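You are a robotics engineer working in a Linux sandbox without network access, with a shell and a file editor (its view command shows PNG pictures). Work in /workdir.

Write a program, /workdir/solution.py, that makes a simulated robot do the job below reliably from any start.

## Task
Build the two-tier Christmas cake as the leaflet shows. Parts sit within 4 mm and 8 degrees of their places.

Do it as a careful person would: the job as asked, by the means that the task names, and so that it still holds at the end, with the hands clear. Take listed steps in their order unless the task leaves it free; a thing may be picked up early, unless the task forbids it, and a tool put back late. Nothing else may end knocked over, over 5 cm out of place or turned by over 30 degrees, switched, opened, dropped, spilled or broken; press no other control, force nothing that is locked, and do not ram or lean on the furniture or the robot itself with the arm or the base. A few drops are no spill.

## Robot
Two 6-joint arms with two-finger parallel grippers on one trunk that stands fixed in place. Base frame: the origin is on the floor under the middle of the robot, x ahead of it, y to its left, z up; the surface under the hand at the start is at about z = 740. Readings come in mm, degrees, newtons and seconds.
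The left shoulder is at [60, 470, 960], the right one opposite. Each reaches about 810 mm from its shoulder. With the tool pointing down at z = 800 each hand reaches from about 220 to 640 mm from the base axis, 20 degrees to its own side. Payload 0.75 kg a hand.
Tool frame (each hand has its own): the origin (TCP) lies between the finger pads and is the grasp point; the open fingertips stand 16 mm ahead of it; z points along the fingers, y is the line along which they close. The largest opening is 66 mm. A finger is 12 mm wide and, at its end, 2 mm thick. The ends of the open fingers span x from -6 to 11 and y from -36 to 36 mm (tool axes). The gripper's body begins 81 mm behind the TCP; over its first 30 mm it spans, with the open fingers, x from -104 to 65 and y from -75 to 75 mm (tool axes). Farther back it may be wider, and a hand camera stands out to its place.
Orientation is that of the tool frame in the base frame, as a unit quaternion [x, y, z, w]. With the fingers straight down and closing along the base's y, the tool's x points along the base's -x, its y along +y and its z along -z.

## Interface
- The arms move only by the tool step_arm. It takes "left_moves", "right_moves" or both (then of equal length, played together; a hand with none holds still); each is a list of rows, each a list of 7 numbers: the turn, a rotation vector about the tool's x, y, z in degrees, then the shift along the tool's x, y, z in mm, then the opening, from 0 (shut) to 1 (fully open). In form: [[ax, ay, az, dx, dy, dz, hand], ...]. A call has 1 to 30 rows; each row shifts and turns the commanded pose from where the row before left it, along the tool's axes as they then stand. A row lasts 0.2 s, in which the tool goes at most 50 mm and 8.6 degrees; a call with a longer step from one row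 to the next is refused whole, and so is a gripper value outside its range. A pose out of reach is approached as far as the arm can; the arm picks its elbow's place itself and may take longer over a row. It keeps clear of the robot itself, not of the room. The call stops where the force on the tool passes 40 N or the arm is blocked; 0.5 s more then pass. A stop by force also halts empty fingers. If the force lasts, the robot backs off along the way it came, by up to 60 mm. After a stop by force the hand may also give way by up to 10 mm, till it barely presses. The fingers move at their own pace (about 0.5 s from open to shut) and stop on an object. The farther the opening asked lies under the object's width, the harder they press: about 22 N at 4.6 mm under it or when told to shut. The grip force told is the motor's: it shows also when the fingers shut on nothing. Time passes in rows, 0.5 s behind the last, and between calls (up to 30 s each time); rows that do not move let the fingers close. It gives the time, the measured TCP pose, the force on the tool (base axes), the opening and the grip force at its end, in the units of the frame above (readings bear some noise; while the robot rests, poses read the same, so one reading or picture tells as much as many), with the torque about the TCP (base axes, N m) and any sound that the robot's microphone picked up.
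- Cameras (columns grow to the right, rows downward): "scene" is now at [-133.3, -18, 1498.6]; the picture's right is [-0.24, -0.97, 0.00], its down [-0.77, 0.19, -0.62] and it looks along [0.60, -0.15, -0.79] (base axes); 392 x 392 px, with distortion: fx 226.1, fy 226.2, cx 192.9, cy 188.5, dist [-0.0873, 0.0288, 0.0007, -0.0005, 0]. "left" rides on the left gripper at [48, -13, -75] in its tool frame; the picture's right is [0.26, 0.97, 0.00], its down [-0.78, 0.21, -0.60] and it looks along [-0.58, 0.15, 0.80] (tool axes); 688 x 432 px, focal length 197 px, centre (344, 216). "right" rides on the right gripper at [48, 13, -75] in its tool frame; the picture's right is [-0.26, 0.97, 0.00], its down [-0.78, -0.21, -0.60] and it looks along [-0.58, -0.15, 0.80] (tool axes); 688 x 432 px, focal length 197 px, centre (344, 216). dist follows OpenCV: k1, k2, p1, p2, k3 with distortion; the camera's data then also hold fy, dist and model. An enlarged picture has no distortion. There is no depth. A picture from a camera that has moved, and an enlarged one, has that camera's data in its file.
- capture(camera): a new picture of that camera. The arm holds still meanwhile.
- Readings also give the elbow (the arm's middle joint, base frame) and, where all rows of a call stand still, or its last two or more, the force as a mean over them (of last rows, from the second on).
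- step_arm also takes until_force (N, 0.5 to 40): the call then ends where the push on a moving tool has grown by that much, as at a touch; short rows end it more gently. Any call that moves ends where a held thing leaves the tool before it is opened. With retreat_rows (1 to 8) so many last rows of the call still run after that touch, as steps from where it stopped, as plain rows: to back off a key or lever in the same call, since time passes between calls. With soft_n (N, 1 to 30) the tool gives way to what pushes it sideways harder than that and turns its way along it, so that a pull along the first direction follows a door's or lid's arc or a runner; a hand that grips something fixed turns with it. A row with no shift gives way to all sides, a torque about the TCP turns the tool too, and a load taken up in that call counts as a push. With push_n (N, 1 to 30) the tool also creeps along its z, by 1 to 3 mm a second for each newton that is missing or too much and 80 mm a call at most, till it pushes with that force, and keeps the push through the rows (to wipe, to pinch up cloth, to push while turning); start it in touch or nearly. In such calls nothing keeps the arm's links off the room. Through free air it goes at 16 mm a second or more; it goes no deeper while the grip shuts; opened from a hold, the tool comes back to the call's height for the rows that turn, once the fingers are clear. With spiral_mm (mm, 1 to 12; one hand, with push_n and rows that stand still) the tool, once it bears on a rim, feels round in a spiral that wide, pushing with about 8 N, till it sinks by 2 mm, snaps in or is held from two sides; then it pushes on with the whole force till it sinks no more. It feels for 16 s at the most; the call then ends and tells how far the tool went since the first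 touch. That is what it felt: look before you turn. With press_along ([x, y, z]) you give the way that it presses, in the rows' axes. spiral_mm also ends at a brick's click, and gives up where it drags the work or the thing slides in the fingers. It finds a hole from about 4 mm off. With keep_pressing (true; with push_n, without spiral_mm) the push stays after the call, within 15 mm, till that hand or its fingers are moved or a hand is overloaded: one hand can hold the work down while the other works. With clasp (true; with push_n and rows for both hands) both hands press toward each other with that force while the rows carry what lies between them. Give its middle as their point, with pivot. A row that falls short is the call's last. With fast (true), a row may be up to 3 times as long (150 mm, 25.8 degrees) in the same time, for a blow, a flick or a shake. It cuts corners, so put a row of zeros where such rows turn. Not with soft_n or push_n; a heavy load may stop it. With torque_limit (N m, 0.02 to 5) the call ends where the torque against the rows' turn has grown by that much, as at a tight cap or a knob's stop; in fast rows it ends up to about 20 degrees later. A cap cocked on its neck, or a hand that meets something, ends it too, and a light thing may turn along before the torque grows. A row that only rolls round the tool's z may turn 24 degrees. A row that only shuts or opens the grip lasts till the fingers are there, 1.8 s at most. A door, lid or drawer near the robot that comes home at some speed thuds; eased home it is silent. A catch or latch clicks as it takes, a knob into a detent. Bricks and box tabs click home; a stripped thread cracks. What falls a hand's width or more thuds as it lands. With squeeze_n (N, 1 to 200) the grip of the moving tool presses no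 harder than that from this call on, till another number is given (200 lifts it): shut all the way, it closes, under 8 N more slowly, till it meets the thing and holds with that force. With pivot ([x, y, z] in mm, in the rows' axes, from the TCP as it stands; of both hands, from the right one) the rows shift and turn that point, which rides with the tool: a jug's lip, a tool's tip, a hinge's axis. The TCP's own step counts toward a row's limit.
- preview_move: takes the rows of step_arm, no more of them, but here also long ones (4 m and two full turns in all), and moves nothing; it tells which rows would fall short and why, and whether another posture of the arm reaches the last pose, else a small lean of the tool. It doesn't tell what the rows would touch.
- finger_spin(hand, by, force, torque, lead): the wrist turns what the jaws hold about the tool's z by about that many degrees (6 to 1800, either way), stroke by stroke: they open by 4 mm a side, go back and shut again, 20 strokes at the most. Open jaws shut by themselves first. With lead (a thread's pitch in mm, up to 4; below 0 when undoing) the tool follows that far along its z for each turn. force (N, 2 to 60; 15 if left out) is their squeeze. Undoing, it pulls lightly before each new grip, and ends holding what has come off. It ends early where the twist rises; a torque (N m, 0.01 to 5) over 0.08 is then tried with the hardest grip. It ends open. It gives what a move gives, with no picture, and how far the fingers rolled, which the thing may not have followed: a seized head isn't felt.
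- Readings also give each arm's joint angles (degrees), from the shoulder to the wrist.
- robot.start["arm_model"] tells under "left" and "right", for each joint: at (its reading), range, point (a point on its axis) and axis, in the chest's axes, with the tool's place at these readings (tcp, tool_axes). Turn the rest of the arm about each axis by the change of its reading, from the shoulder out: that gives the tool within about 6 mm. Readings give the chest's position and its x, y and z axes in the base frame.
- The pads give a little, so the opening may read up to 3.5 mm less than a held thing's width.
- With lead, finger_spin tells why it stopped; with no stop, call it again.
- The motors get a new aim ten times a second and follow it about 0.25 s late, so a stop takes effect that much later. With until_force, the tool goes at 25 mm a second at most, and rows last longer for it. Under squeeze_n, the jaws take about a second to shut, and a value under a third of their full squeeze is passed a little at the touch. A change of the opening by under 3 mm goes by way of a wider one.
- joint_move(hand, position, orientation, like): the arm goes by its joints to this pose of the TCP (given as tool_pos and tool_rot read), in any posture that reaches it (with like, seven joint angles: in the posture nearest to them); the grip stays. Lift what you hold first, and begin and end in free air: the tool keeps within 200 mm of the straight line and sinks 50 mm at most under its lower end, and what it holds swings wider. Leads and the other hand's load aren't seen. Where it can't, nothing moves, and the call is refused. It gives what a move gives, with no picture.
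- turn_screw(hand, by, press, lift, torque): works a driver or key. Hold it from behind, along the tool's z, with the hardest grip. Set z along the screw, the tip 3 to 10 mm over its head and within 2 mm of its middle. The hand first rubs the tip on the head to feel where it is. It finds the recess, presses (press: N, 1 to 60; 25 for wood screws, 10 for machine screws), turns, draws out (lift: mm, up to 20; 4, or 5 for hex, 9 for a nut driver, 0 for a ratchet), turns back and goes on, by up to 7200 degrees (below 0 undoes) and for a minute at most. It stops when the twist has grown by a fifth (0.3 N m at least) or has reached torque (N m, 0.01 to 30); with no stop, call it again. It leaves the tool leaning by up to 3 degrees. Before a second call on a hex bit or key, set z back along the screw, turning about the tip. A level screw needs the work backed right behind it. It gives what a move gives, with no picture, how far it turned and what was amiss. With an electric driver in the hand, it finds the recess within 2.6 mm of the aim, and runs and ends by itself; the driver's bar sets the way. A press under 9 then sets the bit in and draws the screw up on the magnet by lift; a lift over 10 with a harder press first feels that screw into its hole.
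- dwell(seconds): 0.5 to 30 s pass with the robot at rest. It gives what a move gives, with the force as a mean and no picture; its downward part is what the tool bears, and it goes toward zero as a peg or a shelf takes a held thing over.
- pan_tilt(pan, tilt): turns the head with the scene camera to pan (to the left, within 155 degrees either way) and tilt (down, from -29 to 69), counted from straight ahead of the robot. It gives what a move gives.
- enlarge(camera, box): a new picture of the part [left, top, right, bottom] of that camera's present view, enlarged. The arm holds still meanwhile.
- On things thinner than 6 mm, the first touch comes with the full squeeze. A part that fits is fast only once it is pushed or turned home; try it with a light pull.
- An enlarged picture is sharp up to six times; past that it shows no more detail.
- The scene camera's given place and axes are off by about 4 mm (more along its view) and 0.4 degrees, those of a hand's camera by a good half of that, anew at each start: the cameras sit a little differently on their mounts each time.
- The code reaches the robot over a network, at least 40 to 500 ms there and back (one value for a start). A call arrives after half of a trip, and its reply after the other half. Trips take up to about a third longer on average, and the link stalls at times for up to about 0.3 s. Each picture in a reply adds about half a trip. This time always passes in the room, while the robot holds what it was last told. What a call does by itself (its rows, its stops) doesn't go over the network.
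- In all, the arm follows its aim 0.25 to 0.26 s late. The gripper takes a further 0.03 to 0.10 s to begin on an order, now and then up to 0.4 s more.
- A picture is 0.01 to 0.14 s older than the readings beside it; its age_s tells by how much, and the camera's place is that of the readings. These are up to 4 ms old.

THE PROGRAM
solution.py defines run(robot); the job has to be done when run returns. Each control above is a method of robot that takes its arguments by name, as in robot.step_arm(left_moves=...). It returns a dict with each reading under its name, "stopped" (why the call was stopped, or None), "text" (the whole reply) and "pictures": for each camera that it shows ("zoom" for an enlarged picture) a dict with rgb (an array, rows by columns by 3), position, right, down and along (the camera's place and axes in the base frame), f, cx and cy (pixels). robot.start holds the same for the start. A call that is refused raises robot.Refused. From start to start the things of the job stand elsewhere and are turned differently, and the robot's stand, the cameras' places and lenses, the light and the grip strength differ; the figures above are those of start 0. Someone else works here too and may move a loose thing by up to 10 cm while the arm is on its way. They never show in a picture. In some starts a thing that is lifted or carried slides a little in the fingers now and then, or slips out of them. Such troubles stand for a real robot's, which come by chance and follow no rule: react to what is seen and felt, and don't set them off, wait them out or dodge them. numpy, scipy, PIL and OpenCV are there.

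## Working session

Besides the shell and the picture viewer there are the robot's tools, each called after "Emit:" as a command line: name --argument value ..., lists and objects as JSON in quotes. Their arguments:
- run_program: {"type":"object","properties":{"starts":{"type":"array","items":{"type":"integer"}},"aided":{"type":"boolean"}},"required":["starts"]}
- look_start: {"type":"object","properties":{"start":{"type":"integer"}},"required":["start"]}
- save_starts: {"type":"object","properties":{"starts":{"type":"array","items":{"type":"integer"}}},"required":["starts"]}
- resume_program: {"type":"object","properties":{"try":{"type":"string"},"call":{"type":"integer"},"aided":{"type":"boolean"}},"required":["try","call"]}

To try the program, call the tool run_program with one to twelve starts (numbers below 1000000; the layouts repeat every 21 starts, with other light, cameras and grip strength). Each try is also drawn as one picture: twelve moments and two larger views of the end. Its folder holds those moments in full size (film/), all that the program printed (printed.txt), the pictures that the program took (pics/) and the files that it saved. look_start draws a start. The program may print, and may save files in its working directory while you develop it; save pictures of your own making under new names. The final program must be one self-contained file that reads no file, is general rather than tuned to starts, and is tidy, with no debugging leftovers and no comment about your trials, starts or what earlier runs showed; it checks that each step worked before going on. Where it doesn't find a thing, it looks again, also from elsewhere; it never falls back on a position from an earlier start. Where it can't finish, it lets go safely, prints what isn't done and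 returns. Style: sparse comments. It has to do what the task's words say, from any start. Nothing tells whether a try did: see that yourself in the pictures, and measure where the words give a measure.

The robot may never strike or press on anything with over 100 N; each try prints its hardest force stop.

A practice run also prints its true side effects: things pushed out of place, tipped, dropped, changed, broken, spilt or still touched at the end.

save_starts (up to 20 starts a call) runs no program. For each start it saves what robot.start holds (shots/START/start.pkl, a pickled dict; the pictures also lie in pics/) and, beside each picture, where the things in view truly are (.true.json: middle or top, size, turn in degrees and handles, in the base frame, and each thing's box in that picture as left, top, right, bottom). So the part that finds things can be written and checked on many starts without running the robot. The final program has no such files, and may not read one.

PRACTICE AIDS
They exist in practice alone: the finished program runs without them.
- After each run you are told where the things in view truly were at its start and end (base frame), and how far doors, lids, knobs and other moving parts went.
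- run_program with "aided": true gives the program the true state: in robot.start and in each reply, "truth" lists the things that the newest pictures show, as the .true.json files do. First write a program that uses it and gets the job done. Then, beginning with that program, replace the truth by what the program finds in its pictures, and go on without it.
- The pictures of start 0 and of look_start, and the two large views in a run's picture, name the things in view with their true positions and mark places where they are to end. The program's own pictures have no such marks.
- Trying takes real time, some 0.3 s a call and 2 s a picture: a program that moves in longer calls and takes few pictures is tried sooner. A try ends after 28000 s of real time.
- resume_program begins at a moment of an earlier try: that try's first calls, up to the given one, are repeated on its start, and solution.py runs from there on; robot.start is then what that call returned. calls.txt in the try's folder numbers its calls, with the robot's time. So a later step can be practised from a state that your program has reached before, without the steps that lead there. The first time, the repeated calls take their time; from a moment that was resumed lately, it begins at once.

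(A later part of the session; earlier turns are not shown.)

Emit:
run_program --starts '[22,26,28,31,76,35,37,38,40,24,33,41]'

```text
start 22: the program ran to its end; ended at 1604 s after 1124 calls; force stops 0; side effects: none; picture: runs/025_start22/film.png
truly, at the start (base frame, mm): large iced cake middle [547.0, -105.0, 778.0], turned -92.0 degrees; cake dowel middle [600.0, 208.0, 807.0], turned -90.0 degrees; cake pillar middle [334.0, 61.0, 765.0], turned 116.0 degrees; sugar fir middle [516.0, 299.0, 762.0], turned 133.0 degrees; cake candle middle [388.0, 208.0, 776.0], turned -90.0 degrees; cake dowel middle [600.0, 156.0, 807.0], turned -90.0 degrees; cake pillar middle [379.0, 302.0, 765.0], turned -134.0 degrees; sugar fir middle [319.0, 223.0, 762.0], turned 77.0 degrees; cake candle middle [388.0, 156.0, 776.0], turned -90.0 degrees; cake dowel middle [600.0, 104.0, 807.0], turned -90.0 degrees; cake pillar middle [485.0, 211.0, 783.0], turned -20.0 degrees; sugar fir middle [661.0, 241.0, 762.0], turned -50.0 degrees; cake candle middle [390.0, 106.0, 776.0], turned -90.0 degrees; cake dowel middle [600.0, 52.0, 807.0], turned -90.0 degrees; cake pillar middle [550.0, 95.0, 783.0], turned 5.0 degrees; sugar fir middle [320.0, 136.0, 762.0], turned 107.0 degrees
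truly, at the end (base frame, mm): large iced cake middle [547.0, -105.0, 778.0], turned -92.0 degrees; sugar fir middle [584.0, -150.0, 893.0], turned 175.0 degrees; cake candle middle [525.0, -124.0, 936.0], turned -78.0 degrees; cake pillar middle [504.0, -144.0, 841.0], turned -43.0 degrees; sugar fir middle [502.0, -145.0, 893.0], turned -22.0 degrees; cake candle middle [527.0, -87.0, 936.0], turned -88.0 degrees; sugar fir middle [506.0, -63.0, 893.0], turned -119.0 degrees; cake candle middle [564.0, -90.0, 936.0], turned -129.0 degrees; cake pillar middle [508.0, -63.0, 841.0], turned -75.0 degrees; cake candle middle [561.0, -126.0, 936.0], turned -78.0 degrees; tier plate middle [545.0, -106.0, 878.0], turned 176.0 degrees; small iced cake middle [544.0, -107.0, 896.0], turned 86.0 degrees; plate board middle [514.0, -424.0, 749.0], turned -95.0 degrees; little fruit cake middle [623.0, 693.0, 783.0], turned -13.0 degrees
[  60] calibrated on 16 pictures, misfit 0.20 px
[ 485] trying again: the right arm stopped: right hand out of reach, approached as far as the arm can
[1604] the cake is built
[1604] seated 18

start 26: the program ran to its end; ended at 1855 s after 1296 calls; force stops 0; side effects: none; picture: runs/025_start26/film.png
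truly, at the start (base frame, mm): large iced cake middle [569.0, -209.0, 778.0], turned -94.0 degrees; cake dowel middle [600.0, 108.0, 807.0], turned -90.0 degrees; cake pillar middle [396.0, -115.0, 765.0], turned 84.0 degrees; sugar fir middle [405.0, 194.0, 748.0], turned -140.0 degrees; cake candle middle [388.0, 108.0, 776.0], turned -90.0 degrees; cake dowel middle [600.0, 56.0, 807.0], turned -90.0 degrees; cake pillar middle [555.0, -30.0, 783.0], turned -124.0 degrees; sugar fir middle [532.0, 178.0, 762.0], turned -93.0 degrees; cake candle middle [388.0, 56.0, 776.0], turned -90.0 degrees; cake dowel middle [600.0, 4.0, 807.0], turned -90.0 degrees; cake pillar middle [339.0, 151.0, 765.0], turned 145.0 degrees; sugar fir middle [584.0, 161.0, 762.0], turned 106.0 degrees; cake candle middle [390.0, 6.0, 776.0], turned -90.0 degrees; cake dowel middle [600.0, -48.0, 807.0], turned -90.0 degrees; cake pillar middle [446.0, -30.0, 783.0], turned -166.0 degrees; sugar fir middle [314.0, 21.0, 762.0], turned 45.0 degrees
truly, at the end (base frame, mm): large iced cake middle [569.0, -209.0, 778.0], turned -94.0 degrees; cake dowel middle [524.0, -247.0, 820.0], turned -127.0 degrees; cake pillar middle [530.0, -165.0, 841.0], turned 20.0 degrees; sugar fir middle [529.0, -166.0, 893.0], turned -21.0 degrees; cake candle middle [546.0, -226.0, 936.0], turned -59.0 degrees; sugar fir middle [604.0, -252.0, 893.0], turned 141.0 degrees; cake candle middle [585.0, -191.0, 936.0], turned -46.0 degrees; cake pillar middle [525.0, -247.0, 841.0], turned 177.0 degrees; sugar fir middle [524.0, -246.0, 893.0], turned -155.0 degrees; cake candle middle [548.0, -188.0, 936.0], turned -120.0 degrees; sugar fir middle [611.0, -170.0, 893.0], turned -25.0 degrees; cake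 candle middle [583.0, -228.0, 936.0], turned -65.0 degrees; tier plate middle [566.0, -208.0, 878.0], turned 177.0 degrees; small iced cake middle [565.0, -208.0, 896.0], turned -3.0 degrees; plate board middle [467.0, -481.0, 749.0], turned -94.0 degrees; little fruit cake middle [623.0, 593.0, 783.0], turned -13.0 degrees
[  62] calibrated on 16 pictures, misfit 0.16 px
[1855] the cake is built
[1855] seated 18

start 28: the program ran to its end; ended at 2241 s after 1257 calls; force stops 0; side effects: none; picture: runs/025_start28/film.png
truly, at the start (base frame, mm): large iced cake middle [531.0, -282.0, 778.0], turned -88.0 degrees; cake dowel middle [550.0, 58.0, 807.0], turned -90.0 degrees; cake pillar middle [359.0, 110.0, 765.0], turned 53.0 degrees; sugar fir middle [439.0, -46.0, 780.0], turned 138.0 degrees; cake candle middle [338.0, 58.0, 776.0], turned -90.0 degrees; cake dowel middle [550.0, 6.0, 807.0], turned -90.0 degrees; cake pillar middle [284.0, -156.0, 765.0], turned 39.0 degrees; sugar fir middle [319.0, 155.0, 762.0], turned -7.0 degrees; cake candle middle [338.0, 6.0, 776.0], turned -90.0 degrees; cake dowel middle [550.0, -46.0, 807.0], turned -90.0 degrees; cake pillar middle [542.0, 105.0, 765.0], turned 172.0 degrees; sugar fir middle [611.0, 24.0, 762.0], turned 13.0 degrees; cake candle middle [340.0, -44.0, 776.0], turned -90.0 degrees; cake dowel middle [550.0, -98.0, 807.0], turned -90.0 degrees; cake pillar middle [466.0, 133.0, 752.0], turned -8.0 degrees; sugar fir middle [374.0, -60.0, 780.0], turned -90.0 degrees
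truly, at the end (base frame, mm): large iced cake middle [533.0, -281.0, 778.0], turned -88.0 degrees; sugar fir middle [575.0, -321.0, 893.0], turned -115.0 degrees; cake candle middle [552.0, -298.0, 936.0], turned -32.0 degrees; sugar fir middle [491.0, -239.0, 893.0], turned -120.0 degrees; cake candle middle [515.0, -261.0, 936.0], turned -132.0 degrees; cake pillar middle [491.0, -241.0, 841.0], turned 61.0 degrees; sugar fir middle [495.0, -322.0, 893.0], turned 44.0 degrees; cake candle middle [516.0, -298.0, 936.0], turned -124.0 degrees; cake pillar middle [494.0, -323.0, 841.0], turned 157.0 degrees; sugar fir middle [574.0, -239.0, 893.0], turned -3.0 degrees; cake candle middle [551.0, -261.0, 936.0], turned -163.0 degrees; tier plate middle [535.0, -280.0, 878.0], turned -88.0 degrees; small iced cake middle [534.0, -280.0, 896.0], turned -179.0 degrees; plate board middle [473.0, -533.0, 749.0], turned -96.0 degrees; little fruit cake middle [573.0, 543.0, 783.0], turned -13.0 degrees; little fruit cake middle [573.0, 627.0, 783.0], turned -90.0 degrees
[  73] calibrated on 16 pictures, misfit 0.30 px
[1079] trying again: the right arm stopped: stopped in row 9 (right hand): the held thing left the tool; the commanded pose is now the measured one
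[1566] trying again: the left arm stopped: stopped in row 12 (left hand): the held thing left the tool; the commanded pose is now the measured one
[2241] the cake is built
[2241] seated 18

start 31: the program ran to its end; ended at 1758 s after 1196 calls; force stops 0; side effects: none; picture: runs/025_start31/film.png
truly, at the start (base frame, mm): large iced cake middle [565.0, -67.0, 778.0], turned -88.0 degrees; cake dowel middle [600.0, 258.0, 807.0], turned -90.0 degrees; cake pillar middle [535.0, 144.0, 783.0], turned -174.0 degrees; sugar fir middle [311.0, 280.0, 762.0], turned 65.0 degrees; cake candle middle [388.0, 258.0, 776.0], turned -90.0 degrees; cake dowel middle [600.0, 206.0, 807.0], turned -90.0 degrees; cake pillar middle [630.0, 337.0, 765.0], turned 46.0 degrees; sugar fir middle [428.0, 173.0, 780.0], turned -122.0 degrees; cake candle middle [388.0, 206.0, 776.0], turned -90.0 degrees; cake dowel middle [600.0, 154.0, 807.0], turned -90.0 degrees; cake pillar middle [344.0, 30.0, 765.0], turned 116.0 degrees; sugar fir middle [540.0, 325.0, 762.0], turned 174.0 degrees; cake candle middle [390.0, 156.0, 776.0], turned -90.0 degrees; cake dowel middle [600.0, 102.0, 807.0], turned -90.0 degrees; cake pillar middle [678.0, 141.0, 765.0], turned -77.0 degrees; sugar fir middle [317.0, 221.0, 762.0], turned -11.0 degrees
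truly, at the end (base frame, mm): large iced cake middle [564.0, -66.0, 778.0], turned -88.0 degrees; sugar fir middle [524.0, -109.0, 893.0], turned 120.0 degrees; cake candle middle [545.0, -87.0, 936.0], turned 32.0 degrees; cake pillar middle [521.0, -27.0, 841.0], turned -30.0 degrees; sugar fir middle [603.0, -24.0, 893.0], turned -89.0 degrees; cake candle middle [541.0, -51.0, 936.0], turned -177.0 degrees; sugar fir middle [520.0, -26.0, 893.0], turned 60.0 degrees; cake candle middle [582.0, -83.0, 936.0], turned -152.0 degrees; cake pillar middle [524.0, -109.0, 841.0], turned -58.0 degrees; sugar fir middle [607.0, -106.0, 893.0], turned 25.0 degrees; cake candle middle [578.0, -47.0, 936.0], turned -111.0 degrees; tier plate middle [562.0, -66.0, 878.0], turned -177.0 degrees; small iced cake middle [562.0, -67.0, 896.0], turned -83.0 degrees; plate board middle [494.0, -331.0, 749.0], turned -84.0 degrees
[  63] calibrated on 15 pictures, misfit 0.20 px
[1758] the cake is built
[1758] seated 18

start 76: the program ran to its end; ended at 1477 s after 1193 calls; force stops 0; side effects: none; picture: runs/025_start76/film.png
truly, at the start (base frame, mm): large iced cake middle [541.0, -181.0, 778.0], turned -89.0 degrees; cake dowel middle [600.0, 158.0, 807.0], turned -90.0 degrees; cake pillar middle [406.0, 211.0, 765.0], turned -157.0 degrees; cake candle middle [388.0, 158.0, 776.0], turned -90.0 degrees; cake dowel middle [600.0, 106.0, 807.0], turned -90.0 degrees; cake pillar middle [313.0, -31.0, 751.0], turned -87.0 degrees; sugar fir middle [466.0, 236.0, 762.0], turned 169.0 degrees; cake candle middle [388.0, 106.0, 776.0], turned -90.0 degrees; cake dowel middle [600.0, 54.0, 807.0], turned -90.0 degrees; cake pillar middle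 [649.0, 217.0, 752.0], turned -35.0 degrees; cake candle middle [390.0, 56.0, 776.0], turned -90.0 degrees; cake dowel middle [600.0, 2.0, 807.0], turned -90.0 degrees; cake pillar middle [392.0, -264.0, 765.0], turned -173.0 degrees; cake candle middle [388.0, 1.0, 776.0], turned -90.0 degrees; tier plate middle [526.0, -474.0, 770.0], turned -140.0 degrees; small iced cake middle [368.0, -157.0, 765.0], turned 103.0 degrees
truly, at the end (base frame, mm): large iced cake middle [541.0, -181.0, 778.0], turned -89.0 degrees; cake dowel middle [501.0, -222.0, 820.0], turned 15.0 degrees; cake pillar middle [500.0, -140.0, 841.0], turned -50.0 degrees; sugar fir middle [658.0, 31.0, 762.0], turned 4.0 degrees; cake dowel middle [500.0, -140.0, 820.0], turned -145.0 degrees; sugar fir middle [582.0, -139.0, 893.0], turned 23.0 degrees; cake pillar middle [502.0, -223.0, 841.0], turned -49.0 degrees; sugar fir middle [500.0, -139.0, 893.0], turned -179.0 degrees; cake pillar middle [583.0, -139.0, 841.0], turned 56.0 degrees; sugar fir middle [584.0, -221.0, 893.0], turned -8.0 degrees; tier plate middle [543.0, -180.0, 878.0], turned 1.0 degrees; small iced cake middle [543.0, -180.0, 896.0], turned -179.0 degrees; plate board middle [508.0, -448.0, 749.0], turned -75.0 degrees; little fruit cake middle [623.0, 643.0, 783.0], turned -13.0 degrees; little fruit cake middle [623.0, 727.0, 783.0], turned -90.0 degrees
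[  56] calibrated on 16 pictures, misfit 0.18 px
[1155] trying again: no fir can be reached
[1202] trying again: no fir can be reached
[1237] trying again: no fir can be reached
[1270] trying again: no fir can be reached
[1306] trying again: no fir can be reached
[1339] trying again: no fir can be reached
[1373] trying again: no fir can be reached
[1408] trying again: no fir can be reached
[1442] trying again: no fir can be reached
[1476] GAVE UP a fir could not be put in its place
[1476] not in place: 4 candle, 1 fir
[1476] seated 13

start 35: the program ran to its end; ended at 1738 s after 1150 calls; force stops 0; side effects: none; picture: runs/025_start35/film.png
truly, at the start (base frame, mm): large iced cake middle [557.0, -274.0, 778.0], turned -94.0 degrees; cake dowel middle [600.0, 58.0, 807.0], turned -90.0 degrees; cake pillar middle [348.0, -171.0, 765.0], turned -78.0 degrees; sugar fir middle [672.0, 67.0, 762.0], turned -90.0 degrees; cake candle middle [388.0, 58.0, 776.0], turned -90.0 degrees; cake dowel middle [600.0, 6.0, 807.0], turned -90.0 degrees; cake pillar middle [502.0, 146.0, 765.0], turned -108.0 degrees; sugar fir middle [554.0, 56.0, 780.0], turned 64.0 degrees; cake candle middle [388.0, 6.0, 776.0], turned -90.0 degrees; cake dowel middle [600.0, -46.0, 807.0], turned -90.0 degrees; cake pillar middle [399.0, 108.0, 765.0], turned 127.0 degrees; sugar fir middle [448.0, -6.0, 780.0], turned -54.0 degrees; cake candle middle [390.0, -44.0, 776.0], turned -90.0 degrees; cake dowel middle [600.0, -98.0, 807.0], turned -90.0 degrees; cake pillar middle [314.0, 10.0, 765.0], turned 147.0 degrees; sugar fir middle [353.0, 146.0, 762.0], turned -170.0 degrees
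truly, at the end (base frame, mm): large iced cake middle [557.0, -274.0, 778.0], turned -94.0 degrees; sugar fir middle [512.0, -314.0, 893.0], turned 157.0 degrees; cake candle middle [535.0, -295.0, 936.0], turned -23.0 degrees; cake pillar middle [513.0, -313.0, 841.0], turned -166.0 degrees; sugar fir middle [518.0, -231.0, 893.0], turned -26.0 degrees; cake candle middle [571.0, -297.0, 936.0], turned -40.0 degrees; cake pillar middle [519.0, -232.0, 841.0], turned 59.0 degrees; sugar fir middle [601.0, -238.0, 893.0], turned -94.0 degrees; cake candle middle [574.0, -260.0, 936.0], turned -120.0 degrees; cake pillar middle [595.0, -319.0, 841.0], turned 138.0 degrees; sugar fir middle [595.0, -320.0, 893.0], turned -95.0 degrees; cake candle middle [537.0, -258.0, 936.0], turned -150.0 degrees; tier plate middle [556.0, -277.0, 878.0], turned 176.0 degrees; small iced cake middle [555.0, -277.0, 896.0], turned -4.0 degrees; plate board middle [502.0, -541.0, 749.0], turned -81.0 degrees; little fruit cake middle [623.0, 627.0, 783.0], turned -90.0 degrees
[  64] calibrated on 16 pictures, misfit 0.18 px
[1738] the cake is built
[1738] seated 18

start 37: the program ran to its end; ended at 1908 s after 1369 calls; force stops 0; side effects: none; picture: runs/025_start37/film.png
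truly, at the start (base frame, mm): large iced cake middle [530.0, -167.0, 778.0], turned -90.0 degrees; cake dowel middle [572.0, 152.0, 807.0], turned -91.0 degrees; cake pillar middle [653.0, 67.0, 752.0], turned -101.0 degrees; cake candle middle [361.0, 154.0, 776.0], turned -90.0 degrees; cake dowel middle [572.0, 100.0, 807.0], turned -91.0 degrees; cake pillar middle [434.0, 23.0, 783.0], turned -91.0 degrees; sugar fir middle [360.0, 219.0, 762.0], turned -171.0 degrees; cake candle middle [360.0, 102.0, 776.0], turned -90.0 degrees; cake dowel middle [571.0, 48.0, 807.0], turned -91.0 degrees; cake pillar middle [314.0, 219.0, 765.0], turned -89.0 degrees; sugar fir middle [259.0, -5.0, 748.0], turned 85.0 degrees; cake candle middle [362.0, 52.0, 776.0], turned -91.0 degrees; cake dowel middle [571.0, -4.0, 807.0], turned -91.0 degrees; cake pillar middle [631.0, 191.0, 765.0], turned 126.0 degrees; sugar fir middle [350.0, -96.0, 762.0], turned -27.0 degrees; cake candle middle [359.0, -3.0, 776.0], turned -91.0 degrees
truly, at the end (base frame, mm): large iced cake middle [530.0, -167.0, 778.0], turned -90.0 degrees; cake pillar middle [489.0, -207.0, 841.0], turned -41.0 degrees; sugar fir middle [488.0, -208.0, 893.0], turned -134.0 degrees; cake candle middle [508.0, -184.0, 936.0], turned -123.0 degrees; sugar fir middle [570.0, -208.0, 893.0], turned -108.0 degrees; cake candle middle [509.0, -148.0, 936.0], turned -145.0 degrees; cake pillar middle [489.0, -125.0, 841.0], turned 134.0 degrees; sugar fir middle [489.0, -124.0, 893.0], turned -105.0 degrees; cake candle middle [545.0, -185.0, 936.0], turned -124.0 degrees; cake candle middle [546.0, -148.0, 936.0], turned -87.0 degrees; tier plate middle [528.0, -166.0, 878.0], turned 90.0 degrees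; small iced cake middle [527.0, -166.0, 896.0], turned 179.0 degrees; little fruit cake middle [573.0, 643.0, 783.0], turned -13.0 degrees; plate board middle [470.0, -412.0, 749.0], turned -93.0 degrees; little fruit cake middle [573.0, 727.0, 783.0], turned -90.0 degrees
[  59] calibrated on 16 pictures, misfit 0.15 px
[ 476] trying again: a pillar is not where it was
[1263] trying again: a fir is not where it was
[1908] the cake is built
[1908] seated 18

start 38: the program ran to its end; ended at 2166 s after 1251 calls; force stops 0; side effects: none; picture: runs/025_start38/film.png
truly, at the start (base frame, mm): large iced cake middle [501.0, -162.0, 778.0], turned -95.0 degrees; cake dowel middle [550.0, 158.0, 807.0], turned -90.0 degrees; cake pillar middle [517.0, 232.0, 752.0], turned 166.0 degrees; sugar fir middle [366.0, 225.0, 762.0], turned 51.0 degrees; cake candle middle [338.0, 158.0, 776.0], turned -90.0 degrees; cake dowel middle [550.0, 106.0, 807.0], turned -90.0 degrees; cake pillar middle [615.0, 132.0, 765.0], turned -45.0 degrees; sugar fir middle [281.0, 105.0, 762.0], turned -9.0 degrees; cake candle middle [338.0, 106.0, 776.0], turned -90.0 degrees; cake dowel middle [550.0, 54.0, 807.0], turned -90.0 degrees; cake pillar middle [282.0, 25.0, 765.0], turned 140.0 degrees; sugar fir middle [584.0, 10.0, 780.0], turned 49.0 degrees; cake candle middle [340.0, 56.0, 776.0], turned -90.0 degrees; cake dowel middle [550.0, 2.0, 807.0], turned -90.0 degrees; cake pillar middle [483.0, 152.0, 783.0], turned 128.0 degrees; sugar fir middle [397.0, 100.0, 780.0], turned 89.0 degrees
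truly, at the end (base frame, mm): large iced cake middle [501.0, -162.0, 778.0], turned -95.0 degrees; cake dowel middle [464.0, -118.0, 820.0], turned -83.0 degrees; cake pillar middle [457.0, -199.0, 841.0], turned -110.0 degrees; sugar fir middle [539.0, -206.0, 893.0], turned 142.0 degrees; cake candle middle [481.0, -181.0, 936.0], turned -64.0 degrees; cake dowel middle [456.0, -199.0, 820.0], turned -32.0 degrees; cake pillar middle [465.0, -118.0, 841.0], turned -105.0 degrees; sugar fir middle [456.0, -201.0, 893.0], turned 2.0 degrees; cake candle middle [483.0, -145.0, 936.0], turned -38.0 degrees; sugar fir middle [463.0, -118.0, 893.0], turned 30.0 degrees; cake candle middle [520.0, -147.0, 936.0], turned -129.0 degrees; cake pillar middle [545.0, -125.0, 841.0], turned 169.0 degrees; sugar fir middle [546.0, -125.0, 893.0], turned -148.0 degrees; cake candle middle [517.0, -183.0, 936.0], turned -69.0 degrees; tier plate middle [501.0, -163.0, 878.0], turned -5.0 degrees; small iced cake middle [500.0, -164.0, 896.0], turned -94.0 degrees
[  73] calibrated on 16 pictures, misfit 0.16 px
[1150] trying again: a fir is not where it was
[2166] the cake is built
[2166] seated 18

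start 40: the program ran to its end; ended at 1850 s after 1003 calls; force stops 0; side effects: none; picture: runs/025_start40/film.png
truly, at the start (base frame, mm): large iced cake middle [517.0, -108.0, 778.0], turned -93.0 degrees; cake dowel middle [550.0, 208.0, 807.0], turned -90.0 degrees; cake pillar middle [615.0, 137.0, 765.0], turned 139.0 degrees; sugar fir middle [288.0, 247.0, 762.0], turned 169.0 degrees; cake candle middle [338.0, 208.0, 776.0], turned -90.0 degrees; cake dowel middle [550.0, 156.0, 807.0], turned -90.0 degrees; cake pillar middle [426.0, 170.0, 783.0], turned 147.0 degrees; sugar fir middle [586.0, 187.0, 780.0], turned -74.0 degrees; cake candle middle [338.0, 156.0, 776.0], turned -90.0 degrees; cake dowel middle [550.0, 104.0, 807.0], turned -90.0 degrees; cake pillar middle [274.0, 8.0, 752.0], turned 113.0 degrees; sugar fir middle [276.0, 144.0, 762.0], turned -35.0 degrees; cake candle middle [340.0, 106.0, 776.0], turned -90.0 degrees; cake dowel middle [550.0, 52.0, 807.0], turned -90.0 degrees; cake pillar middle [536.0, 291.0, 765.0], turned -124.0 degrees; sugar fir middle [281.0, 84.0, 762.0], turned -97.0 degrees
truly, at the end (base frame, mm): large iced cake middle [517.0, -108.0, 778.0], turned -93.0 degrees; cake pillar middle [474.0, -148.0, 841.0], turned 78.0 degrees; sugar fir middle [478.0, -63.0, 893.0], turned -49.0 degrees; cake candle middle [501.0, -124.0, 936.0], turned -106.0 degrees; cake dowel middle [474.0, -147.0, 820.0], turned -21.0 degrees; cake pillar middle [478.0, -65.0, 841.0], turned -2.0 degrees; sugar fir middle [561.0, -69.0, 893.0], turned -93.0 degrees; cake candle middle [502.0, -88.0, 936.0], turned -76.0 degrees; sugar fir middle [475.0, -147.0, 893.0], turned -82.0 degrees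; cake candle middle [538.0, -89.0, 936.0], turned -148.0 degrees; sugar fir middle [557.0, -151.0, 893.0], turned -10.0 degrees; cake candle middle [537.0, -125.0, 936.0], turned -59.0 degrees; tier plate middle [518.0, -107.0, 878.0], turned -3.0 degrees; small iced cake middle [519.0, -106.0, 896.0], turned -2.0 degrees; plate board middle [453.0, -430.0, 749.0], turned -78.0 degrees; little fruit cake middle [573.0, 693.0, 783.0], turned -13.0 degrees
[  74] calibrated on 16 pictures, misfit 0.16 px
[1849] the cake is built
[1849] seated 18

start 24: the program ran to its end; ended at 2116 s after 1284 calls; force stops 0; side effects: none; picture: runs/025_start24/film.png
truly, at the start (base frame, mm): large iced cake middle [579.0, -210.0, 778.0], turned -90.0 degrees; cake dowel middle [600.0, 108.0, 807.0], turned -90.0 degrees; cake pillar middle [677.0, 160.0, 765.0], turned -35.0 degrees; sugar fir middle [400.0, 183.0, 762.0], turned 163.0 degrees; cake candle middle [388.0, 108.0, 776.0], turned -90.0 degrees; cake dowel middle [600.0, 56.0, 807.0], turned -90.0 degrees; cake pillar middle [508.0, -2.0, 783.0], turned 88.0 degrees; sugar fir middle [447.0, -2.0, 780.0], turned 92.0 degrees; cake candle middle [388.0, 56.0, 776.0], turned -90.0 degrees; cake dowel middle [600.0, 4.0, 807.0], turned -90.0 degrees; cake pillar middle [374.0, -106.0, 765.0], turned -114.0 degrees; sugar fir middle [533.0, 164.0, 762.0], turned -24.0 degrees; cake candle middle [390.0, 6.0, 776.0], turned -90.0 degrees; cake dowel middle [600.0, -48.0, 807.0], turned -90.0 degrees; cake pillar middle [537.0, 207.0, 765.0], turned -4.0 degrees; sugar fir middle [312.0, 7.0, 762.0], turned 108.0 degrees
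truly, at the end (base frame, mm): large iced cake middle [579.0, -210.0, 778.0], turned -90.0 degrees; cake pillar middle [537.0, -169.0, 841.0], turned -85.0 degrees; sugar fir middle [537.0, -252.0, 893.0], turned -113.0 degrees; cake candle middle [559.0, -229.0, 936.0], turned -66.0 degrees; sugar fir middle [618.0, -251.0, 893.0], turned 77.0 degrees; cake candle middle [595.0, -192.0, 936.0], turned -45.0 degrees; cake pillar middle [619.0, -251.0, 841.0], turned -179.0 degrees; sugar fir middle [537.0, -170.0, 893.0], turned 116.0 degrees; cake candle middle [596.0, -229.0, 936.0], turned -117.0 degrees; cake pillar middle [538.0, -252.0, 841.0], turned 52.0 degrees; sugar fir middle [619.0, -170.0, 893.0], turned 163.0 degrees; cake candle middle [558.0, -191.0, 936.0], turned -126.0 degrees; tier plate middle [578.0, -210.0, 878.0], turned 90.0 degrees; small iced cake middle [577.0, -210.0, 896.0], turned 0.0 degrees; plate board middle [525.0, -540.0, 749.0], turned -96.0 degrees; little fruit cake middle [623.0, 593.0, 783.0], turned -13.0 degrees
[  70] calibrated on 16 pictures, misfit 0.17 px
[2116] the cake is built
[2116] seated 18

start 33: the program ran to its end; ended at 983 s after 779 calls; force stops 0; side effects: none; picture: runs/025_start33/film.png
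truly, at the start (base frame, mm): large iced cake middle [505.0, -164.0, 778.0], turned -85.0 degrees; cake dowel middle [550.0, 158.0, 807.0], turned -90.0 degrees; cake pillar middle [634.0, 75.0, 765.0], turned 91.0 degrees; sugar fir middle [308.0, -80.0, 748.0], turned -7.0 degrees; cake candle middle [338.0, 158.0, 776.0], turned -90.0 degrees; cake dowel middle [550.0, 106.0, 807.0], turned -90.0 degrees; cake pillar middle [275.0, 129.0, 765.0], turned -118.0 degrees; sugar fir middle [606.0, 234.0, 762.0], turned 21.0 degrees; cake candle middle [338.0, 106.0, 776.0], turned -90.0 degrees; cake dowel middle [550.0, 54.0, 807.0], turned -90.0 degrees; cake pillar middle [392.0, 86.0, 783.0], turned 83.0 degrees; sugar fir middle [289.0, 230.0, 762.0], turned -88.0 degrees; cake candle middle [340.0, 56.0, 776.0], turned -90.0 degrees; cake dowel middle [550.0, 2.0, 807.0], turned -90.0 degrees; cake pillar middle [404.0, -3.0, 783.0], turned 23.0 degrees; sugar fir middle [350.0, -83.0, 762.0], turned -3.0 degrees
truly, at the end (base frame, mm): large iced cake middle [505.0, -164.0, 778.0], turned -85.0 degrees; cake dowel middle [467.0, -208.0, 820.0], turned 139.0 degrees; cake pillar middle [672.0, 5.0, 765.0], turned 91.0 degrees; sugar fir middle [308.0, -80.0, 748.0], turned -7.0 degrees; cake dowel middle [461.0, -126.0, 820.0], turned -143.0 degrees; cake pillar middle [461.0, -126.0, 841.0], turned 90.0 degrees; cake dowel middle [548.0, -202.0, 820.0], turned -164.0 degrees; cake pillar middle [542.0, -121.0, 841.0], turned 156.0 degrees; sugar fir middle [289.0, 230.0, 762.0], turned -88.0 degrees; cake dowel middle [542.0, -120.0, 820.0], turned -125.0 degrees; cake pillar middle [548.0, -203.0, 841.0], turned 123.0 degrees; sugar fir middle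 [350.0, -83.0, 762.0], turned -3.0 degrees; tier plate middle [447.0, -475.0, 770.0], turned -179.0 degrees; small iced cake middle [307.0, -168.0, 765.0], turned -55.0 degrees; plate board middle [429.0, -424.0, 749.0], turned -91.0 degrees; little fruit cake middle [573.0, 643.0, 783.0], turned -13.0 degrees
[  59] calibrated on 16 pictures, misfit 0.18 px
[ 553] trying again: a pillar is not where it was
[ 661] trying again: no pillar can be reached
[ 707] trying again: no pillar can be reached
[ 741] trying again: no pillar can be reached
[ 775] trying again: no pillar can be reached
[ 810] trying again: no pillar can be reached
[ 845] trying again: no pillar can be reached
[ 879] trying again: no pillar can be reached
[ 914] trying again: no pillar can be reached
[ 948] trying again: no pillar can be reached
[ 982] GAVE UP a pillar could not be put in its place
[ 982] not in place: 1 tier plate, 1 small cake, 4 candle, 4 fir, 1 pillar
[ 982] seated 7

start 41: the program ran to its end; ended at 1890 s after 1241 calls; force stops 0; side effects: none; picture: runs/025_start41/film.png
truly, at the start (base frame, mm): large iced cake middle [517.0, -157.0, 778.0], turned -93.0 degrees; cake dowel middle [550.0, 158.0, 807.0], turned -90.0 degrees; cake pillar middle [638.0, 118.0, 765.0], turned -42.0 degrees; sugar fir middle [405.0, 117.0, 780.0], turned -94.0 degrees; cake candle middle [338.0, 158.0, 776.0], turned -90.0 degrees; cake dowel middle [550.0, 106.0, 807.0], turned -90.0 degrees; cake pillar middle [491.0, 167.0, 783.0], turned 92.0 degrees; sugar fir middle [435.0, 227.0, 762.0], turned -79.0 degrees; cake candle middle [338.0, 106.0, 776.0], turned -90.0 degrees; cake dowel middle [550.0, 54.0, 807.0], turned -90.0 degrees; cake pillar middle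 [272.0, 40.0, 765.0], turned 58.0 degrees; sugar fir middle [627.0, 205.0, 762.0], turned 142.0 degrees; cake candle middle [340.0, 56.0, 776.0], turned -90.0 degrees; cake dowel middle [550.0, 2.0, 807.0], turned -90.0 degrees; cake pillar middle [293.0, 208.0, 765.0], turned 90.0 degrees; sugar fir middle [494.0, 41.0, 780.0], turned 52.0 degrees
truly, at the end (base frame, mm): large iced cake middle [517.0, -157.0, 778.0], turned -93.0 degrees; cake pillar middle [477.0, -114.0, 841.0], turned -74.0 degrees; cake candle middle [497.0, -174.0, 936.0], turned -67.0 degrees; sugar fir middle [474.0, -197.0, 893.0], turned -117.0 degrees; cake candle middle [500.0, -137.0, 936.0], turned -39.0 degrees; cake pillar middle [559.0, -119.0, 841.0], turned -120.0 degrees; sugar fir middle [479.0, -114.0, 893.0], turned 65.0 degrees; cake candle middle [537.0, -140.0, 936.0], turned -129.0 degrees; cake pillar middle [474.0, -197.0, 841.0], turned 112.0 degrees; sugar fir middle [555.0, -200.0, 893.0], turned 114.0 degrees; cake candle middle [534.0, -177.0, 936.0], turned -80.0 degrees; tier plate middle [516.0, -158.0, 878.0], turned 177.0 degrees; small iced cake middle [516.0, -157.0, 896.0], turned 86.0 degrees; plate board middle [463.0, -444.0, 749.0], turned -74.0 degrees; little fruit cake middle [573.0, 643.0, 783.0], turned -13.0 degrees; little fruit cake middle [573.0, 727.0, 783.0], turned -90.0 degrees
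[  64] calibrated on 16 pictures, misfit 0.15 px
[1221] trying again: the left arm cannot reach a place
[1890] the cake is built
[1890] seated 18
```

```bash
cd /workdir; for s in 22 26 28 31 35 37 38 40 24 41; do echo "== $s"; awk '/\] centre_tier/{f=1} f{print} /\]   centre_tier/{f=0}' runs/025_start$s/log.txt | cut -c1-130 | sed 's/  */ /g' | tail -9; done
```

```text
== 22
== 26
== 28
== 31
== 35
== 37
== 38
== 40
== 24
== 41
```

View /workdir/runs/025_start26/film.png

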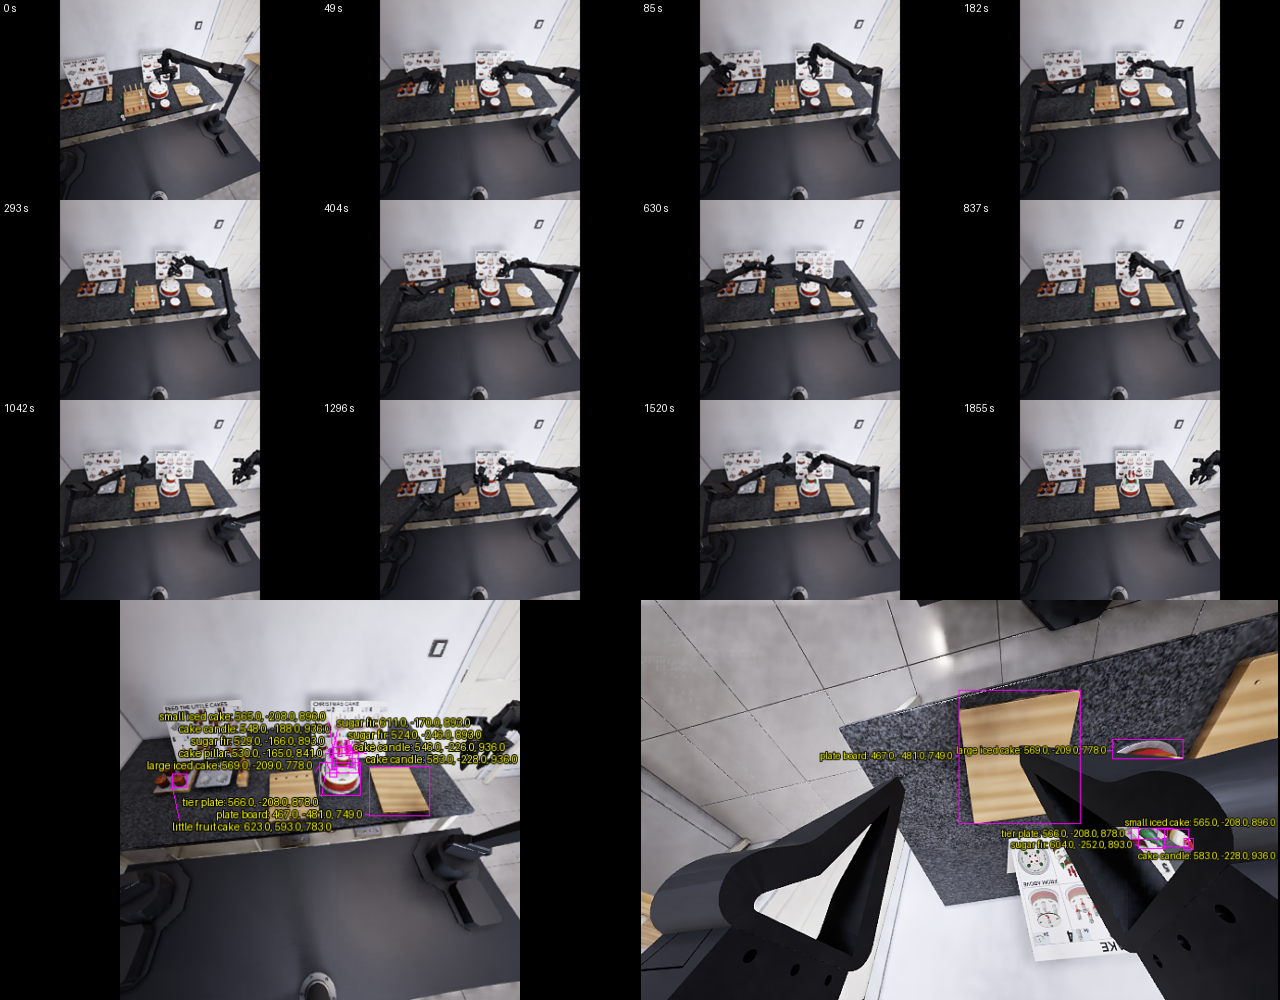

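```bash
cd /workdir; grep -c centre_tier runs/025_start*/log.txt; grep -n "centre_tier" runs/025_start26/solution.py | cut -c1-140; tail -45 runs/025_start26/log.txt | cut -c1-170 | sed 's/  */ /g'
```

```text
runs/025_start22/log.txt:0
runs/025_start24/log.txt:0
runs/025_start26/log.txt:0
runs/025_start28/log.txt:0
runs/025_start31/log.txt:0
runs/025_start33/log.txt:0
runs/025_start35/log.txt:0
runs/025_start37/log.txt:0
runs/025_start38/log.txt:0
runs/025_start40/log.txt:0
runs/025_start41/log.txt:0
runs/025_start76/log.txt:0
1667:            self.centre_tier(arm, eyes[1:])
1676:    def centre_tier(self, arm, eyes):
1982:traced(Worker,'centre_tier',lambda s,*a:'',lambda s,r,*a:str([(p.pose.p-s.world.stack[0].pose.p)[:2].round(1) for p in s.world.stack[1:
[1792] fit 870 candle (held) [ 542.5 -227.3 908.9] d [-0.4 -0.1 -0.4] rot [0.2 0. 0. ] tilt 0.3 met [0.84 0.99 0.7 ]
[1798] glide right miss [ 0.7 -0.3 -0.4] force [-1.8 0.5 -1.5] q2 100 q4 30
[1798] st 871 ['r', 'l', 's'] d [-1. -0. -0.] yaw 0.1 met [0.79 0.74 0.75]
[1798] st 872 ['r', 'l', 's'] d [-1.4 0. -0. ] yaw 0.1 met [0.8 0.76 0.75]
[1798] st 873 ['r'] d [-0.9 0.3 -0.2] yaw 0.2 met [0.8]
[1798] st 874 ['l'] d [-0.8 -0.8 -0.4] yaw 0.0 met [0.75]
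[1798] st 875 ['s'] d [-0.5 -0.4 -0.5] yaw 0.0 met [0.76]
[1798] fit 876 candle (held) [ 542.8 -228.2 903.3] d [ 0.3 -0.3 0.4] rot [-0.3 0. -0. ] tilt 0.5 met [0.9 0.96 0.88]
[1798] release right
[1805] set_grip right 17 -> 17.4
[1807] st 877 ['r', 'l', 's'] d [-1. 0.1 -0. ] yaw 0.2 met [0.78 0.75 0.74]
[1807] st 878 ['r', 'l', 's'] d [-1.3 0.1 -0. ] yaw 0.2 met [0.79 0.76 0.73]
[1807] st 879 ['r'] d [-0.6 0.7 -0.3] yaw 0.1 met [0.82]
[1807] st 880 ['l'] d [-0.7 -0.9 -0.4] yaw 0.0 met [0.75]
[1807] st 881 ['s'] d [-0.5 -0.3 -0.5] yaw 0.0 met [0.73]
[1807] fit 882 candle [ 542.8 -228.5 903.2] d [-0.3 0.2 0.3] rot [ 0.7 -0.3 0. ] tilt 0.1 met [0.95 0.96 0.84]
[1807] stands True candle off [ 0.3 -0.6 -0.3] tilt 0.1
[1807] upset 
[1830] watch 1
[1837] watch 1
[1837] st 883 ['r', 'l', 's'] d [-0.8 -0.2 0.1] yaw 0.1 met [0.69 0.79 0.74]
[1837] st 884 ['r', 'l', 's'] d [-1.1 -0.1 0.2] yaw 0.2 met [0.69 0.8 0.73]
[1837] st 885 ['r'] d [-0.6 1.1 0.6] yaw -0.0 met [0.84]
[1837] st 886 ['l'] d [-1. -0.6 0.1] yaw 0.1 met [0.81]
[1837] st 887 ['s'] d [-0.5 -0.4 -0.6] yaw 0.0 met [0.75]
[1837] fit 888 fir [ 608.4 -172.5 871. ] d [-0. 0.1 0. ] rot [ 0.7 0.1 -0. ] tilt 0.2 met [0.93 0.93 0.97]
[1837] stands True fir off [0.9 0.4 1. ] tilt 0.2
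[1837] fit 889 fir [ 525.8 -167.7 870.9] d [-0.3 0.4 -0. ] rot [ 0.2 -0.1 -0. ] tilt 0.5 met [ nan 0.93 0.95]
[1837] stands True fir off [-0.2 -0.5 0.9] tilt 0.5
[1837] fit 890 fir [ 520.8 -247.9 870.8] d [ 0. -0.4 -0.6] rot [ 0. 0.6 -0. ] tilt 0.4 met [0.84 0.84 0.93]
[1837] stands True fir off [0.6 0. 0.8] tilt 0.4
[1837] fit 891 fir [ 601.3 -255.1 872.3] d [-0. 0.3 0.4] rot [-0.2 -0.1 -0. ] tilt 1.0 met [0.94 nan 0.79]
[1837] stands True fir off [-0. -0.1 2.3] tilt 1.0
[1837] fit 892 candle [ 544.7 -190.2 903.2] d [ 0.2 0.3 -0.1] rot [ 1.1 0.1 -0. ] tilt 0.7 met [0.92 0.98 0.88]
[1837] stands True candle off [-0.3 0.9 -0.3] tilt 0.7
[1837] fit 893 candle [ 542.6 -228.1 903.2] d [-0.2 0.4 0. ] rot [0.6 0.2 0. ] tilt 0.7 met [0.82 0.97 0.88]
[1837] stands True candle off [ 0.1 -0.3 -0.3] tilt 0.7
[1837] fit 894 candle [ 579.7 -229.9 903.3] d [0.2 0.5 0.1] rot [ 0.3 -0.4 0. ] tilt 0.2 met [0.92 0.99 0.94]
[1837] stands True candle off [ 0.5 0.5 -0.2] tilt 0.2
[1837] fit 895 candle [ 582.1 -193.4 903.4] d [-1.2 -0.3 0.2] rot [ 0.4 0.1 -0. ] tilt 0.1 met [0.91 0.99 0.81]
[1837] stands True candle off [ 0.4 0.3 -0.1] tilt 0.1
[1837] upset 0
[1855] the cake is built
[1855] seated 18
[1855] end [('large cake', [564.1, -210.9, 777.6]), ('tier plate', [563.5, -210.7, 878.8]), ('small cake', [562.1, -210.7, 895.5]), ('dowel', [601.5, -255.2, 819.8]), ('d
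```

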